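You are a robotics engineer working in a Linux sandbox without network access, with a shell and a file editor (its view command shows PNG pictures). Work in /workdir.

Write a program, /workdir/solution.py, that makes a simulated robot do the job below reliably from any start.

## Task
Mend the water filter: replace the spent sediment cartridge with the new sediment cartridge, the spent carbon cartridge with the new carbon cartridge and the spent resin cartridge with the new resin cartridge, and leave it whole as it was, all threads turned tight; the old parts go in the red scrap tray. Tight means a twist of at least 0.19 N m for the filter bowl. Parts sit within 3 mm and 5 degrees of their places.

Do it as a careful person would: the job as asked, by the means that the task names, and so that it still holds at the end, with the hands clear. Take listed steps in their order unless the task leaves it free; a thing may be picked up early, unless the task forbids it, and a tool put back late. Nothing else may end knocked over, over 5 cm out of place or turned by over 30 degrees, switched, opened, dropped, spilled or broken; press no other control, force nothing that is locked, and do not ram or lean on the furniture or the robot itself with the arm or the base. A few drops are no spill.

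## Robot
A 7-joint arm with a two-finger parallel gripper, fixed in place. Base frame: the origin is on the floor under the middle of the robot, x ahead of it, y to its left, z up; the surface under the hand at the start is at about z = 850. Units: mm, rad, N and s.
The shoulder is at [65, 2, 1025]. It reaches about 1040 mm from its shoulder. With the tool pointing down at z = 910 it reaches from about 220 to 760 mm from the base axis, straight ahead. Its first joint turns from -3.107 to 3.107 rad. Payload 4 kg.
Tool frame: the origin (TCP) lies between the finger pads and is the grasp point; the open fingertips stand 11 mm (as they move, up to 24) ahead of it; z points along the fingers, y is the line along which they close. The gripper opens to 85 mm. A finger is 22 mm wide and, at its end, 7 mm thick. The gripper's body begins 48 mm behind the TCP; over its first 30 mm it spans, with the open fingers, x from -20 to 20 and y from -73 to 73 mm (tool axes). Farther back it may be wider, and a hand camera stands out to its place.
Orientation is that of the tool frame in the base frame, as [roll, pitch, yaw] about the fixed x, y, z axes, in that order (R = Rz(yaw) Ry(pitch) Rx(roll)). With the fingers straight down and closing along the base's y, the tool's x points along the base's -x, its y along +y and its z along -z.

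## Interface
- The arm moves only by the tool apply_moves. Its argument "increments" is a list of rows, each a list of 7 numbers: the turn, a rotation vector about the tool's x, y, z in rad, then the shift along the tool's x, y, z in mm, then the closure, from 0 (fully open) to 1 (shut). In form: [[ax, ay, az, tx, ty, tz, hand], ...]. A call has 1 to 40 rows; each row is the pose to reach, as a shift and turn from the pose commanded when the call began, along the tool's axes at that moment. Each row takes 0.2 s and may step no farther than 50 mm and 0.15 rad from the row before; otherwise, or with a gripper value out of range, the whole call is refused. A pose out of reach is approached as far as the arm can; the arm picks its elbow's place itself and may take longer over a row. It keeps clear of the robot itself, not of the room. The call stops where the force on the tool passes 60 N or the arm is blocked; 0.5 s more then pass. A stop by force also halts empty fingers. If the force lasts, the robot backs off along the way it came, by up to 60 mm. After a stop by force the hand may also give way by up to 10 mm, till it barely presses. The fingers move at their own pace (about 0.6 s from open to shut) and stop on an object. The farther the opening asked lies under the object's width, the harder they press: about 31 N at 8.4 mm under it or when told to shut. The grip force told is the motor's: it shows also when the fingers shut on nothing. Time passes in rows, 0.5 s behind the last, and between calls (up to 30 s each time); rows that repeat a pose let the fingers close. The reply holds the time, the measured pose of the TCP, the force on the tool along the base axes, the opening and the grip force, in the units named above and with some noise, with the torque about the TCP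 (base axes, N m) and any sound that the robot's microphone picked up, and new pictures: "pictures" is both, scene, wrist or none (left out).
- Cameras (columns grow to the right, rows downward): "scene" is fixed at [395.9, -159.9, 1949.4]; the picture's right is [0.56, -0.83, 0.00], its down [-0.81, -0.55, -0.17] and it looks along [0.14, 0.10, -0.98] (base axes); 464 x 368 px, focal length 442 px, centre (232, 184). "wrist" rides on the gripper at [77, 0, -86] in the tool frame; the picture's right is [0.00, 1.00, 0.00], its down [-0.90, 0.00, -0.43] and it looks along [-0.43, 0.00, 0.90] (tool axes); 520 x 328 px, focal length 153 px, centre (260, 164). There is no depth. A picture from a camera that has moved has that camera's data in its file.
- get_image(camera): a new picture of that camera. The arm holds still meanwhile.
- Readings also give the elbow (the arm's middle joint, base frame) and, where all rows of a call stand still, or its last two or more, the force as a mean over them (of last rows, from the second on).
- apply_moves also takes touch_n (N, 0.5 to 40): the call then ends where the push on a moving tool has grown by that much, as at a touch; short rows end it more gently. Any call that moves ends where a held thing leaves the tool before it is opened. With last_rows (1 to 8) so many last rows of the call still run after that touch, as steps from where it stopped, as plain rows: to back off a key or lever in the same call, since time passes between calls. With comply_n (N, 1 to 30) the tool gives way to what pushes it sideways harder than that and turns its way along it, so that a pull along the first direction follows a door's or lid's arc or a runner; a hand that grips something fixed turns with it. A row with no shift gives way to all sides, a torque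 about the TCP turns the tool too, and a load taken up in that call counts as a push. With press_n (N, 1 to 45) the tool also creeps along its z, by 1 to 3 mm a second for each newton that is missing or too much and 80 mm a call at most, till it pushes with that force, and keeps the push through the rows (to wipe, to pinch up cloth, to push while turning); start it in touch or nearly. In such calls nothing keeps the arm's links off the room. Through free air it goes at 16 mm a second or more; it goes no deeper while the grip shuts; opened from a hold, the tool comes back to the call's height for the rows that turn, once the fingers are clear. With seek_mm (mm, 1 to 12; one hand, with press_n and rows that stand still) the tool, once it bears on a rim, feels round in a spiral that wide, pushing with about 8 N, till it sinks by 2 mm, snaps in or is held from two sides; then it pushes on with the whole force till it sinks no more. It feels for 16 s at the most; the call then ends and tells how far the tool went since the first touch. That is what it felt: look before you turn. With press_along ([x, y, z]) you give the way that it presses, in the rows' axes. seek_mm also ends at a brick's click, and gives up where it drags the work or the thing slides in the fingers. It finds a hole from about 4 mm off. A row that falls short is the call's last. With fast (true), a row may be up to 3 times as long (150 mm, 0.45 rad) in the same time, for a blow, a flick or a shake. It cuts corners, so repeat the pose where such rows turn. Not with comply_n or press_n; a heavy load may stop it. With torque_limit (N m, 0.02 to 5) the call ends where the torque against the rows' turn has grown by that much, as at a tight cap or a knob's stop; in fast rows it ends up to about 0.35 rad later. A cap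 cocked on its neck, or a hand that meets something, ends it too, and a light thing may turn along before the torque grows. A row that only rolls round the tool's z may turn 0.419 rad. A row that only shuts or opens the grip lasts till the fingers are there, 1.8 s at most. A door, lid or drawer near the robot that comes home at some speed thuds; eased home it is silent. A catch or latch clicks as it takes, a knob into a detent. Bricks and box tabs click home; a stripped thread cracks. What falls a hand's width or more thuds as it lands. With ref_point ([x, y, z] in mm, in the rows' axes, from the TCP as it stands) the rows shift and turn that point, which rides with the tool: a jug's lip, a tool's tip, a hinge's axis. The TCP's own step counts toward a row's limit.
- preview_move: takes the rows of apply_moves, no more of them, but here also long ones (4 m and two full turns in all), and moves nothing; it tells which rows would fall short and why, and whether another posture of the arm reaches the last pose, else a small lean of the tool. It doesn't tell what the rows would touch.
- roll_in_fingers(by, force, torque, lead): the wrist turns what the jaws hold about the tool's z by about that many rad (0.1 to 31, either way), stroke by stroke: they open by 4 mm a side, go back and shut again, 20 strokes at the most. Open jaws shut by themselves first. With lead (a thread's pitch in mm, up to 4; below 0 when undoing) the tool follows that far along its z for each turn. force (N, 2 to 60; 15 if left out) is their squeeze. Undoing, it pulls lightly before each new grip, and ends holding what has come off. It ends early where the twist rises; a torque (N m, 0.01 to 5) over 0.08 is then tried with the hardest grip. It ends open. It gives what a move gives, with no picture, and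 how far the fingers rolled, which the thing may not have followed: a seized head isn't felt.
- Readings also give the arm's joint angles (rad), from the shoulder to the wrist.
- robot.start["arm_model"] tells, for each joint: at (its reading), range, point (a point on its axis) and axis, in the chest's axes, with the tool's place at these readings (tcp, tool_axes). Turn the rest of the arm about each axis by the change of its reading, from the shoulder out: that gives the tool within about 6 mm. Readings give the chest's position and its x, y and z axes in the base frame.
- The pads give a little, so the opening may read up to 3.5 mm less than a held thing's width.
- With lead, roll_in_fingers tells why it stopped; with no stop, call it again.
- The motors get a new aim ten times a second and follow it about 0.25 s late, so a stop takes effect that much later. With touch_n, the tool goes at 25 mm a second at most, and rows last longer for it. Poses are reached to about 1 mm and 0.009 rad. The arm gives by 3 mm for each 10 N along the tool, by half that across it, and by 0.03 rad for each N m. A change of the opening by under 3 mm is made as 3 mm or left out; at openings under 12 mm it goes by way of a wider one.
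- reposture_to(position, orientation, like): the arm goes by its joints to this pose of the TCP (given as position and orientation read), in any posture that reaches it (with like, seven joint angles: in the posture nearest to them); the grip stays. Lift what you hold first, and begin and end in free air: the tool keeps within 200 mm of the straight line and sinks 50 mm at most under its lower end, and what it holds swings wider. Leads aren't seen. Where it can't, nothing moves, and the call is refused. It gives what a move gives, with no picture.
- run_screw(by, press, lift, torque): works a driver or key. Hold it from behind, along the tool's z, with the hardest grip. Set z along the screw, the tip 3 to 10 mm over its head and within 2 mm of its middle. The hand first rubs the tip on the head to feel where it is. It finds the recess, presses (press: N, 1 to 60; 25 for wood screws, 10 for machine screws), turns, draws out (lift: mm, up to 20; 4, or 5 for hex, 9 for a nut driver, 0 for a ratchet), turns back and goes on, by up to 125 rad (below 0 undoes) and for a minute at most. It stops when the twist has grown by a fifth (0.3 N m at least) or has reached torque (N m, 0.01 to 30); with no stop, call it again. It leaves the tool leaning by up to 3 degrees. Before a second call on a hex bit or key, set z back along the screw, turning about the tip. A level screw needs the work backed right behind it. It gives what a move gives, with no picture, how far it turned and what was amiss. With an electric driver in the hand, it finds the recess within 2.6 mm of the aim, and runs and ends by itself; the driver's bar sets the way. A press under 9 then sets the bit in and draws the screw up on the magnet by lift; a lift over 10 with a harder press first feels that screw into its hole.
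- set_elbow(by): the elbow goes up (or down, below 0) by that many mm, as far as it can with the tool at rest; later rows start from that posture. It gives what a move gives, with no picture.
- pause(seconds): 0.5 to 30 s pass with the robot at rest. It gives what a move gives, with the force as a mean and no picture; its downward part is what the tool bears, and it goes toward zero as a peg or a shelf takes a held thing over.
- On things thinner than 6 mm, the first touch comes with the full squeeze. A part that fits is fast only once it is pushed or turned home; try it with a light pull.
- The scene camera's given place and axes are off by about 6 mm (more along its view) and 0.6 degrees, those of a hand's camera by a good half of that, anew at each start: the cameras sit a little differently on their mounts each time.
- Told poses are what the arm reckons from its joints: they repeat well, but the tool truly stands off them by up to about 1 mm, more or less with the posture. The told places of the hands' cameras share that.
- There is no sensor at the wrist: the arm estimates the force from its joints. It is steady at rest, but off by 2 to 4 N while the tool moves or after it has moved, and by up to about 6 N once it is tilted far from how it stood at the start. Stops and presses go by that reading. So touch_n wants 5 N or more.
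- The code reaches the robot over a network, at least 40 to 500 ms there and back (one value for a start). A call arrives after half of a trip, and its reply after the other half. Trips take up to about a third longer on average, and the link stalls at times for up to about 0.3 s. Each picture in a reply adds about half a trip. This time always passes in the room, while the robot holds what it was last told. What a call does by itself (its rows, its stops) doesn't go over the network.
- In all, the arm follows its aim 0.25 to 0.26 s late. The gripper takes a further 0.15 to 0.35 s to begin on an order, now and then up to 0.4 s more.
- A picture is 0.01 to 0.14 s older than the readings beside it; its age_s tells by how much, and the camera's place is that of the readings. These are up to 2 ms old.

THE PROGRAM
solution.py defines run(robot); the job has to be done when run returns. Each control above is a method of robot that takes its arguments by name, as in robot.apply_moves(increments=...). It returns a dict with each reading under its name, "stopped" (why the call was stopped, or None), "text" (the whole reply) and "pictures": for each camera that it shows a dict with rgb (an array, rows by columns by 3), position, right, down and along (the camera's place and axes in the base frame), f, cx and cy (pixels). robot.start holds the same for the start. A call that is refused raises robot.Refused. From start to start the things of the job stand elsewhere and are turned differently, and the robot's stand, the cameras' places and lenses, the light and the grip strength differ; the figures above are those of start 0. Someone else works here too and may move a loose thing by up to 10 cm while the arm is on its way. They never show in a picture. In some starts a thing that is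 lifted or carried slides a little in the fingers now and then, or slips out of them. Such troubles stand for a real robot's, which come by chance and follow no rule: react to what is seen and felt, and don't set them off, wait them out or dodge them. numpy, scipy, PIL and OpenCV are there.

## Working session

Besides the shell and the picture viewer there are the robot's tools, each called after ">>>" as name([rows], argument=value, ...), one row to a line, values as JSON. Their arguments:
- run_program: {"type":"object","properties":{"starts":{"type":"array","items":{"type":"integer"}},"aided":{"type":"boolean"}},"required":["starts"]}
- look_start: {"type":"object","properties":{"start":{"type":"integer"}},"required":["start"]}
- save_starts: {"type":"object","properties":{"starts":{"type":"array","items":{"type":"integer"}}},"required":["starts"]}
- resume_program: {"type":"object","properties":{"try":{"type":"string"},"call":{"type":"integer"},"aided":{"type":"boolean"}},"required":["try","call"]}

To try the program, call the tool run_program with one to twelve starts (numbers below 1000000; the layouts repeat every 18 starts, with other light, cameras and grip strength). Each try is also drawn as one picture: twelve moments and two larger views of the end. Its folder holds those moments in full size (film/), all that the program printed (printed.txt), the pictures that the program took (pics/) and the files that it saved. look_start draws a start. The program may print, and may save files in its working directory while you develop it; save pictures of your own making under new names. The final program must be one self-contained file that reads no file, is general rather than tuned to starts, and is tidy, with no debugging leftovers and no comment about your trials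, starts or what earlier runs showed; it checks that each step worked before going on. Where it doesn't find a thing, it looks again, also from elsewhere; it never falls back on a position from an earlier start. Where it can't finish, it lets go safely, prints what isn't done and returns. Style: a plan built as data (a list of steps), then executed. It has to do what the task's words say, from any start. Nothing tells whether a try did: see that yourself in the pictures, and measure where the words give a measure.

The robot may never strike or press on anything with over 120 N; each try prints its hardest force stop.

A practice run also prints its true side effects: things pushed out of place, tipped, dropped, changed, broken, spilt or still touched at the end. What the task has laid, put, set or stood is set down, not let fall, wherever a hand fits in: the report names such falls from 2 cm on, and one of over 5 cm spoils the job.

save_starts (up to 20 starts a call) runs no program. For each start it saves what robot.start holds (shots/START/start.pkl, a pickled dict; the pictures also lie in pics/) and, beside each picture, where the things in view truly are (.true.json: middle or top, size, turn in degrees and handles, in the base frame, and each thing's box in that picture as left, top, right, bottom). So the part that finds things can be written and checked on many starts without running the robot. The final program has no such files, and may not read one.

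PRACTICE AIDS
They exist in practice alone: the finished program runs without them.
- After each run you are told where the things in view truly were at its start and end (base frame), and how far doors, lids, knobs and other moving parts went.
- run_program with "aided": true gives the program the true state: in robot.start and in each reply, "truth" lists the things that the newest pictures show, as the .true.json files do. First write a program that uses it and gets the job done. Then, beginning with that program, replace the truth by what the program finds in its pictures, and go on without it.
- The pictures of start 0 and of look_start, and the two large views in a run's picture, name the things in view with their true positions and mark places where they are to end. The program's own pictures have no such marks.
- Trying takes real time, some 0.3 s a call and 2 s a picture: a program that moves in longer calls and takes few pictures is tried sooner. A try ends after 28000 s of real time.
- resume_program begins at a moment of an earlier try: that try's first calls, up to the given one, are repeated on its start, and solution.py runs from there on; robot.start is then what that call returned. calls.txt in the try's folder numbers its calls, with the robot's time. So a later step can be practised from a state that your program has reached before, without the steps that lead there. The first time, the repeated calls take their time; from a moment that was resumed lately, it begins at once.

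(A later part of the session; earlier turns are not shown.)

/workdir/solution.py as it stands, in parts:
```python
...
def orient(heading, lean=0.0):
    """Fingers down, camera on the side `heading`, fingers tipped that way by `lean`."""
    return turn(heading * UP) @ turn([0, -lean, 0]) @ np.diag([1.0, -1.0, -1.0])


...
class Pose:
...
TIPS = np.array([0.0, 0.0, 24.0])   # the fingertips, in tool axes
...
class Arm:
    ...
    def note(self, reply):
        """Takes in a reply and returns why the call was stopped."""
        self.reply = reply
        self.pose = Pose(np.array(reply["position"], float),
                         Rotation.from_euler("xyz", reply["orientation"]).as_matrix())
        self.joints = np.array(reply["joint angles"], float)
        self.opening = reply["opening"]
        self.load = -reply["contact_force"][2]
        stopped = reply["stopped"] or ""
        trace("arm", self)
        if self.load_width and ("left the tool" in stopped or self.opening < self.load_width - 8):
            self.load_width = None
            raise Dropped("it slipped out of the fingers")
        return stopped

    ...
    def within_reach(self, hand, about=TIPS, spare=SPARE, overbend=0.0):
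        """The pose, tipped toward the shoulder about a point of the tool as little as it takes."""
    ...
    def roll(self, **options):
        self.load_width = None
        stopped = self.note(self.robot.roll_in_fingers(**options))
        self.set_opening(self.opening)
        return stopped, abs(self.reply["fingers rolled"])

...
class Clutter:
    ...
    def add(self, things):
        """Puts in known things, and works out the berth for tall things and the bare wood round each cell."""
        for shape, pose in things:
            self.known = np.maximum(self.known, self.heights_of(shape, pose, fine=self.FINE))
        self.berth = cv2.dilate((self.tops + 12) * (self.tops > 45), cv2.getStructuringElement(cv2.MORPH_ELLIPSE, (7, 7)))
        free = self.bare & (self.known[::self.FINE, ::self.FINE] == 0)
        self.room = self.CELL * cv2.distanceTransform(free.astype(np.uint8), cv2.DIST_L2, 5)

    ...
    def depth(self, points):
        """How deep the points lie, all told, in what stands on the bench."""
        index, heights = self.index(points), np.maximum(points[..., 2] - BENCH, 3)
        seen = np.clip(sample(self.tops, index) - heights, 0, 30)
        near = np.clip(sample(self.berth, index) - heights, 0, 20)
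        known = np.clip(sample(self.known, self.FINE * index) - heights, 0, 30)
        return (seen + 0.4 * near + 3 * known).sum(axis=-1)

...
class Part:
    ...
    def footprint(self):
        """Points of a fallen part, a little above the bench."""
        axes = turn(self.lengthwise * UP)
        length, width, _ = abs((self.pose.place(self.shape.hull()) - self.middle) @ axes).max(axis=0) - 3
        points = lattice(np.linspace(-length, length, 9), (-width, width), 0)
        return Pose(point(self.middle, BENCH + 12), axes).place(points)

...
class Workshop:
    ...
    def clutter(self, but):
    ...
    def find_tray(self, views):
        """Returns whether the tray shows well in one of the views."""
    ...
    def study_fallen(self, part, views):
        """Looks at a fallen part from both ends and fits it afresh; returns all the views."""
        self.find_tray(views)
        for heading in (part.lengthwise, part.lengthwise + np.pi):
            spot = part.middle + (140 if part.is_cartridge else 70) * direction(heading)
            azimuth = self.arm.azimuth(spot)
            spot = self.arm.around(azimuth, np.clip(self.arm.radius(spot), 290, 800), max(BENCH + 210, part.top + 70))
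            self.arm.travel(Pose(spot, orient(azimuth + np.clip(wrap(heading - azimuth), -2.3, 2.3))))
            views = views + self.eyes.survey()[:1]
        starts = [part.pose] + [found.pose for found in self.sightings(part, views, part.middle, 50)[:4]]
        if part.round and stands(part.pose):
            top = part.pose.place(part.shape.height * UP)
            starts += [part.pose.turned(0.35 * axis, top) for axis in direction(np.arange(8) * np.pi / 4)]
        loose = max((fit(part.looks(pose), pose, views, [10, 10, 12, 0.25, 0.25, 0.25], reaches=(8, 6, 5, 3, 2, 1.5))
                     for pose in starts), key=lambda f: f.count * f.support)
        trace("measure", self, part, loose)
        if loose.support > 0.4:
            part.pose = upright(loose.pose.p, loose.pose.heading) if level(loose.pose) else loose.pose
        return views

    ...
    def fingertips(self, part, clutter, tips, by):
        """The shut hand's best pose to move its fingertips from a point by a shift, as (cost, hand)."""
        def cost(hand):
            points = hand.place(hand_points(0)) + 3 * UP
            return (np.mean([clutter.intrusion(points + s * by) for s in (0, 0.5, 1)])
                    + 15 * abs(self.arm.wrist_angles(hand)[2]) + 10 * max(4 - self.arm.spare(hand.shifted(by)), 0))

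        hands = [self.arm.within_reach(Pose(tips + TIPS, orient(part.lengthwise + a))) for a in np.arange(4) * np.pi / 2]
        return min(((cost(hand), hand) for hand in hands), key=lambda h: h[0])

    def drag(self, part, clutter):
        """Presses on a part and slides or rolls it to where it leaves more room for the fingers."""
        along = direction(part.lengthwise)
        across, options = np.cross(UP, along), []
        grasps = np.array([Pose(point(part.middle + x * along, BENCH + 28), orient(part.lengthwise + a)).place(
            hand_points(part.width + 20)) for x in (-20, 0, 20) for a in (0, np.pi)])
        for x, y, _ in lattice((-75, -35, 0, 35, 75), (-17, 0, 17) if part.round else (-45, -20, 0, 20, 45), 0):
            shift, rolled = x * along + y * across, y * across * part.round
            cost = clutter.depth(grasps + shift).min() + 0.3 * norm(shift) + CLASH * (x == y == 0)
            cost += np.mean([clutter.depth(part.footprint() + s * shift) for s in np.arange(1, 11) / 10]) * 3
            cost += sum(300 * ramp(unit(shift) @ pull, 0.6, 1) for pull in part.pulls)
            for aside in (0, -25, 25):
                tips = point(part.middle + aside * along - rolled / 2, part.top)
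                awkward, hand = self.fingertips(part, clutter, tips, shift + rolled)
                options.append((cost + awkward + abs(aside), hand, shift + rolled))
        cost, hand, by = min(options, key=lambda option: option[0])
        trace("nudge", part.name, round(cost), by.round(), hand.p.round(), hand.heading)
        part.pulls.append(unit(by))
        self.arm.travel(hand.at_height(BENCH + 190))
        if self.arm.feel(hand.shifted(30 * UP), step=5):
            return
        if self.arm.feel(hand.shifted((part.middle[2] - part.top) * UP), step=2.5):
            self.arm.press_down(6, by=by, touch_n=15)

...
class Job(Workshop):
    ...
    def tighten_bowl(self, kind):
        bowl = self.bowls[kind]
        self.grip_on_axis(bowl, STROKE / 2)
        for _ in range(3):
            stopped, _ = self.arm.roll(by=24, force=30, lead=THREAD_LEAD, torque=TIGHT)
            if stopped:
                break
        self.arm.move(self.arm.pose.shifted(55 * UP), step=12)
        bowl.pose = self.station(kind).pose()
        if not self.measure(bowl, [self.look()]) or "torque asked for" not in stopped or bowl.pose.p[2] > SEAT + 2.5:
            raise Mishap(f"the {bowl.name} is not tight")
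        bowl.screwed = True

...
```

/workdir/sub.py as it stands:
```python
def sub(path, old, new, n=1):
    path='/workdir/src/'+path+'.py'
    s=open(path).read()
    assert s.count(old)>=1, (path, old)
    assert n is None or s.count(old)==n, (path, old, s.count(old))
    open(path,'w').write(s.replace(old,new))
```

```bash
cd /workdir && cat > e1.py <<'EOF'
from sub import sub
sub('job','''        self.find_tray(views)
        for heading in''','''        seen, part.pose = part.pose, None   # just seen, so it is not to be moved along with the tray
        self.find_tray(views)
        part.pose = seen
        for heading in''')
sub('motion','''        return stopped, abs(self.reply["fingers rolled"])''','''        return stopped''')
sub('job','stopped, _ = self.arm.roll(','stopped = self.arm.roll(')
sub('job','''            cost += np.mean([clutter.depth(part.footprint() + s * shift) for s in np.arange(1, 11) / 10]) * 3
''','''            cost += 3 * np.mean([clutter.depth(part.footprint() + s * shift) for s in np.arange(1, 11) / 10])
''')
sub('job','''        hands = [self.arm.within_reach(Pose(tips + TIPS, orient(part.lengthwise + a))) for a in np.arange(4) * np.pi / 2]
''','''        headings = part.lengthwise + np.arange(4) * np.pi / 2
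        hands = [self.arm.within_reach(Pose(tips + TIPS, orient(heading))) for heading in headings]
''')
sub('eyes','''        self.berth = cv2.dilate((self.tops + 12) * (self.tops > 45), cv2.getStructuringElement(cv2.MORPH_ELLIPSE, (7, 7)))
''','''        disc = cv2.getStructuringElement(cv2.MORPH_ELLIPSE, (7, 7))
        self.berth = cv2.dilate((self.tops + 12) * (self.tops > 45), disc)
''')
open('src/head0.py','w').write('''"""Mends the water filter: each of its three spent cartridges is replaced with a new one.

The steady bar is lifted off and laid aside. Then, station by station, the bowl is unscrewed and
stood on the bench, the spent cartridge goes into the red scrap tray, the new one is seated, and
the bowl is put back and screwed tight. The bar goes back on last.

Parts are found by fitting their shapes to the pictures. Each is looked at again before it is
gripped, while it is held and after it is let go; one that was moved or has fallen is sought anew.

Units are mm, rad and N; places are in the robot's base frame.
"""

import pickle
from dataclasses import dataclass, field

import cv2
import numpy as np
from scipy.spatial.transform import Rotation

FULL_OPEN = 85.0
BENCH = 850.0       # height of the bench top
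''')
EOF
python3 e1.py && python3 build.py final && awk 'length>120{print FILENAME": "FNR}' solution.py; python3 -m pyflakes solution.py 2>&1 | head; python3 - <<'EOF'
import re,ast
s=open('/workdir/solution.py').read()
t=ast.parse(s)
names=[n.name for n in ast.walk(t) if isinstance(n,(ast.FunctionDef,ast.ClassDef))]+[x.id for n in t.body if isinstance(n,ast.Assign) for x in ast.walk(n.targets[0]) if isinstance(x,ast.Name)]
print([n for n in names if len(re.findall(r'\b'+n+r'\b',s))<2 and not n.startswith('__')])
attrs=set(re.findall(r'self\.(\w+)',s)); print([a for a in attrs if len(re.findall(r'\b'+a+r'\b',s))<2])
EOF
cat src/view.py; sed -n 140,290p src/shapes.py
```

```text
1940 lines
python3.13: No module named pyflakes
[]
[]
# ----------------------------------------------------------------------------
# Pictures
# ----------------------------------------------------------------------------

WOOD_RGB = np.array([200.0, 160.0, 105.0], np.float32)


def ramp(x, zero, one):
    return np.clip((x - zero) / (one - zero), 0, 1)


def band(x, a, b, c, d):
    return np.minimum(ramp(x, a, b), ramp(x, d, c))


# How surely a pixel has a colour, from hue (degrees), saturation and value.
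COLOURS = {
    "wood": lambda h, s, v: band(h, 25, 28, 41, 45) * band(s, 0.29, 0.35, 0.68, 0.76) * ramp(v, 0.25, 0.35),
    "orange": lambda h, s, v: (band(h, 11, 15, 27, 32) * ramp(v, 0.2, 0.35)
                               * ramp(s + ramp(h, 29, 23) * 0.3, 0.6, 0.72)),
    "red": lambda h, s, v: band(h, -15, -5, 12, 16) * ramp(s, 0.4, 0.55) * ramp(v, 0.15, 0.3),
    "green": lambda h, s, v: band(h, 75, 92, 140, 165) * ramp(s, 0.22, 0.38) * ramp(v, 0.08, 0.15),
    "blue": lambda h, s, v: (band(h, 203, 211, 240, 260) * ramp(v, 0.04, 0.1)
                             * ramp(s + ramp(v, 0.55, 0.75) * 0.32, 0.45, 0.58)),
    "navy": lambda h, s, v: band(h, 200, 212, 250, 275) * ramp(s, 0.2, 0.4) * ramp(v, 0.03, 0.08),
    "white": lambda h, s, v: ramp(s, 0.45, 0.33) * ramp(v, 0.3, 0.42),
    "grey": lambda h, s, v: ramp(s, 0.38, 0.26) * ramp(v, 0.12, 0.22),
    "dim": lambda h, s, v: ramp(v, 0.55, 0.4),
    "black": lambda h, s, v: ramp(v, 0.26, 0.14),
    "yellow": lambda h, s, v: band(h, 28, 34, 55, 65) * ramp(s, 0.62, 0.75) * ramp(v, 0.12, 0.22),
    "brown": lambda h, s, v: ramp(v, 0.55, 0.42) * np.maximum(band(h, 0, 10, 60, 90), ramp(v, 0.2, 0.1)),
}


def to_hsv(rgb):
    h, s, v = cv2.split(cv2.cvtColor(rgb / 255, cv2.COLOR_RGB2HSV))
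    return (h + 30) % 360 - 30, s, v


def bench_gain(rgb):
    """Channel gains that give the bench's wood its usual colour."""
    pixels = rgb[::2, ::2].reshape(-1, 3).astype(np.float32)
    r, g, b = pixels.T
    wood = (r > 1.08 * g) & (r < 1.55 * g) & (g > 1.25 * b) & (g < 2.2 * b) & (r > 70)
    if wood.sum() < 500:
        return None
    return WOOD_RGB / np.median(pixels[wood], axis=0)


def sample(image, uv):
    """Bilinear values at pixel positions of any shape; zero outside the picture."""
    flat = uv.reshape(-1, 2).clip(-9, 9999).astype(np.float32)
    pad = 1000 - len(flat) % 1000
    grid = np.vstack([flat, np.zeros((pad, 2), np.float32)]).reshape(-1, 1000, 2)
    values = cv2.remap(image, grid, None, cv2.INTER_LINEAR)
    return values.reshape(-1, *image.shape[2:])[:len(flat)].reshape(*uv.shape[:-1], *image.shape[2:])


class View:
    """A colour-balanced picture with its camera. `clear` marks what the robot does not cover."""

    def __init__(self, picture, gain, mount, robot_blocks):
        self.rgb = picture["rgb"].astype(np.float32) * gain.astype(np.float32)
        u, _, vt = np.linalg.svd(np.array([picture[k] for k in ("right", "down", "along")], float))
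        self.told = Pose(np.array(picture["position"], float), (u @ vt).T)
        self.f = picture["f"]
        self.centre = np.array([picture["cx"], picture["cy"]]) - 0.5
        self.hsv = to_hsv(cv2.GaussianBlur(self.rgb, (0, 0), 0.6))
        self.maps = {}
        self.clear = np.ones(self.rgb.shape[:2], np.float32)
        self.clear[[0, 1, -2, -1]] = self.clear[:, [0, 1, -2, -1]] = 0
        self.remount(mount)
        self.cover(robot_blocks)

    def remount(self, mount):
        """Shifts and turns the camera from its told place, along its own axes."""
        self.camera = self.told @ Pose(mount[:3], turn(mount[3:]))

    def cover(self, blocks):
        for corners in blocks:
            outline = np.rint(self.project(corners).clip(-3000, 3000)).astype(np.int32)
            cv2.fillConvexPoly(self.clear, cv2.convexHull(outline), 0.0)
        self.maps = {}

    def project(self, points):
        local = (points - self.camera.p) @ self.camera.R
        return self.centre + self.f * local[..., :2] / np.maximum(local[..., 2:], 1e-3)

    def colour(self, name):
        if name not in self.maps:
            either = np.max([COLOURS[one](*self.hsv) for one in name.split(" or ")], axis=0)
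            self.maps[name] = (either * self.clear).astype(np.float32)
        return self.maps[name]

    def shows(self, name, points):
        return sample(self.colour(name), self.project(points))

    def sees(self, points):
        return sample(self.clear, self.project(points))

    def edges(self, uv, outward, colour, reach):
        """How far along `outward` the border of a patch of `colour` lies; NaN where there is none."""
        steps = np.arange(-reach - 2, reach + 2.01, 0.5)
        line = uv[:, None] + steps[:, None] * outward[:, None]
        along = outward[:, None, ::-1] * [1, -1]
        rgb = sum(sample(self.rgb, line + k * along) for k in (-0.8, 0, 0.8)) / 3
        inside, clear = sample(self.colour(colour), line), sample(self.clear, line)
        slope = norm(rgb[:, 4:-2] - rgb[:, 2:-4])
        merit = (slope[:, 1:-1] * np.maximum(inside[:, :-8], inside[:, 1:-7]) * (1 - 0.6 * inside[:, 8:])
                 * np.minimum(clear[:, :-8], clear[:, 8:]) * np.exp(-0.5 * (steps[4:-4] / reach) ** 2))
        merit *= (slope[:, 1:-1] >= slope[:, :-2]) & (slope[:, 1:-1] >= slope[:, 2:])
        best, rows = merit.argmax(axis=1), np.arange(len(uv))
        before, peak, after = (slope[rows, best + k] for k in range(3))
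        offset = steps[4 + best] + 0.25 * (after - before) / np.maximum(2 * peak - before - after, 1e-3)
        return np.where(merit[rows, best] > 5, offset, np.nan)

    def outline(self, eye):
        middle = self.height / 2 * UP
        half = point(self.half, self.height / 2)
        axes, sight = np.eye(3), eye - middle
        for along, first, second in ((0, 1, 2), (1, 0, 2), (2, 0, 1)):
            steps = np.arange(3 - half[along], half[along] - 2, 4)[:, None] * axes[along]
            for u, v, _ in lattice((-1, 1), (-1, 1), 0):
                border = (u * sight[first] > half[first]) != (v * sight[second] > half[second])
                if border and abs(unit(sight)[along]) < 0.8:
                    points = middle + steps + half * (u * axes[first] + v * axes[second])
                    yield self.colour, points, np.tile(axes[along], (len(points), 1)), middle + steps
        out = direction(np.arange(20) * np.pi / 10)
        for hole in self.holes if unit(sight)[2] > 0.3 else ():
            yield self.colour, hole + self.hole_radius * out, np.cross(UP, out), hole + 2 * self.hole_radius * out

    def hull(self, margin=0.0):
        a, b = self.half + margin
        return lattice((-a, a), (-b, b), (-margin, self.height + margin))


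class Row:
    """Round parts that stand in a row along x."""

    def __init__(self, shape, offsets):
        self.shape = shape
        self.offsets = lattice(offsets, 0, 0)
        self.height = shape.height

    def telltales(self, R):
        return [(colour, spot + R @ offset) for colour, spot in self.shape.telltales(R) for offset in self.offsets]

    def probes(self, places, R, view):
        each = [self.shape.probes(places + R @ offset, R, view) for offset in self.offsets]
        for alike in zip(*each):
            shares = [np.broadcast_to(p.shares, p.points.shape[:2]) for p in alike]
            yield Probe(np.concatenate([p.points for p in alike], axis=1), alike[0].colour, alike[0].wanted,
                        np.mean([p.weight for p in alike], axis=0), np.concatenate(shares, axis=1))

    def outline(self, eye):
        for k, offset in enumerate(self.offsets):
            for colour, points, tangents, inner in self.shape.outline(eye - offset):
                shown = np.ones(len(points), bool)
                for other in np.delete(self.offsets, k, axis=0):
                    shown &= ~self.shape.hides(points + offset - other, eye - other)
                yield colour, points[shown] + offset, tangents[shown], inner + offset


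# ----------------------------------------------------------------------------
# Finding a shape roughly, and fitting it exactly
# ----------------------------------------------------------------------------

def match(shape, places, R, view):
    """How well (0 to 1) a view agrees with the shape at each of the places."""
    score = None
    for probe in shape.probes(places, R, view):
        uv = view.project(probe.points)
        shares = np.broadcast_to(probe.shares, uv.shape[:2])
        shares = shares / np.maximum(shares.sum(1, keepdims=True), 1e-9)
        seen = dot(sample(view.clear, uv), shares)
        shown = dot(sample(view.colour(probe.colour), uv), shares)
        if score is None:
            score = ramp(seen, 0.1, 0.6)
        wrong = (seen - shown if probe.wanted else shown) + 0.25 * (1 - seen) ** 2
        score = score * (1 - probe.weight * wrong / (seen + (1 - seen) ** 2))
    return score


def search(shape, lies, views, centre, span, step=4.0, least=0.2):
    """Likely poses within `span` of `centre`, best first, as (score, pose).

    `lies` lists the ways that the shape may lie, as poses of it over the origin.
    """
    offsets = np.arange(-span, span + 1, step)
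    grid = lattice(centre[0] + offsets, centre[1] + offsets, 0)
    found = []
    for view in views:
        for lie in lies:
            places = grid + lie.p
            for colour, spot in shape.telltales(lie.R):
                places = places[view.shows(colour, places + spot) > 0.2]
            if len(places):
                scores = match(shape, places, lie.R, view)
                best = [k for k in np.argsort(-scores)[:60] if scores[k] > least]
                found += [(scores[k], Pose(places[k], lie.R)) for k in best]
    distinct = []
    for score, pose in sorted(found, key=lambda f: -f[0]):
        if all(norm(middle_of(shape, pose) - middle_of(shape, other)) > 30 for _, other in distinct):
            distinct.append((score, pose))
    return distinct


def middle_of(shape, pose):
    return pose.place(shape.height / 2 * UP)


def border_marks(shape, pose, view, reach):
    """Points of the shape's outline, with the pixels and directions of the edges found for them."""
    marks, expected = [], 0
    for colour, points, tangents, inner in shape.outline(pose.inverse().place(view.camera.p)):
        uv = view.project(pose.place(points))
        outward = unit(view.project(pose.place(points + 0.1 * tangents)) - uv)[:, ::-1] * [1, -1]
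        outward *= np.sign(dot(outward, uv - view.project(pose.place(inner))))[:, None]
        shown = sample(view.clear, uv + 2 * outward) * sample(view.clear, uv - 2 * outward) > 0.9
        if shown.any():
            expected += shown.sum()
            edge = uv[shown] + outward[shown] * view.edges(uv[shown], outward[shown], colour, reach)[:, None]
            marks.append(np.hstack([points[shown], edge, outward[shown]])[np.isfinite(edge[:, 0])])
    return np.vstack(marks + [np.zeros((0, 7))]), expected


@dataclass(frozen=True)
class Fit:
    pose: Pose
    support: float
    count: int
    mount: np.ndarray


def fit(shape, pose, views, spread, axes=np.eye(3), pivot=None, mount_spread=None, reaches=(5, 3, 2, 1.5, 1.5)):
    """Moves the pose till the shape's outline lies on the edges in the views.

    `spread` is how far it may be off: three shifts and three turns (about `pivot`) along `axes`.
    With `mount_spread`, the camera's place on its mount is fitted as well.
    """
    pivot = middle_of(shape, pose) if pivot is None else pivot
    scale = np.concatenate([spread, [0.3], np.zeros(6) if mount_spread is None else mount_spread])
    free = np.flatnonzero(scale)
    x = np.zeros(13)

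    def posed(x):
        if mount_spread is not None:
            for view in views:
                view.remount(x[7:])
        return pose.turned(axes @ x[3:6], pivot).shifted(axes @ x[:3])

    def misses(x):
        now = posed(x)
        return np.concatenate([dot(view.project(now.place(m[:, :3])) - m[:, 3:5], m[:, 5:]) + x[6]
                               for view, m in zip(views, marks)])

    for reach in reaches:
        marks, expected = zip(*(border_marks(shape, posed(x), view, reach) for view in views))
        for softness in (reach / 2, reach / 3, reach / 4):
            miss = misses(x)
            slopes = np.array([(misses(x + 1e-3 * scale[k] * np.eye(13)[k]) - miss) / 1e-3 for k in free])
            weighted = slopes / (1 + (miss / softness) ** 2)
            x[free] -= scale[free] * np.linalg.solve(weighted @ slopes.T + np.eye(len(free)),
                                                     weighted @ miss + x[free] / scale[free])
    count = int((abs(misses(x)) < 0.7).sum())
    return Fit(posed(x), count / max(sum(expected), 1), count, x[7:])
```

```bash
cd /workdir && rm -rf src_027 && cp -r src src_027 && cp solution.py final_027.py && grep -c "trace\|pickle\|open(" solution.py
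```

```text
0
```

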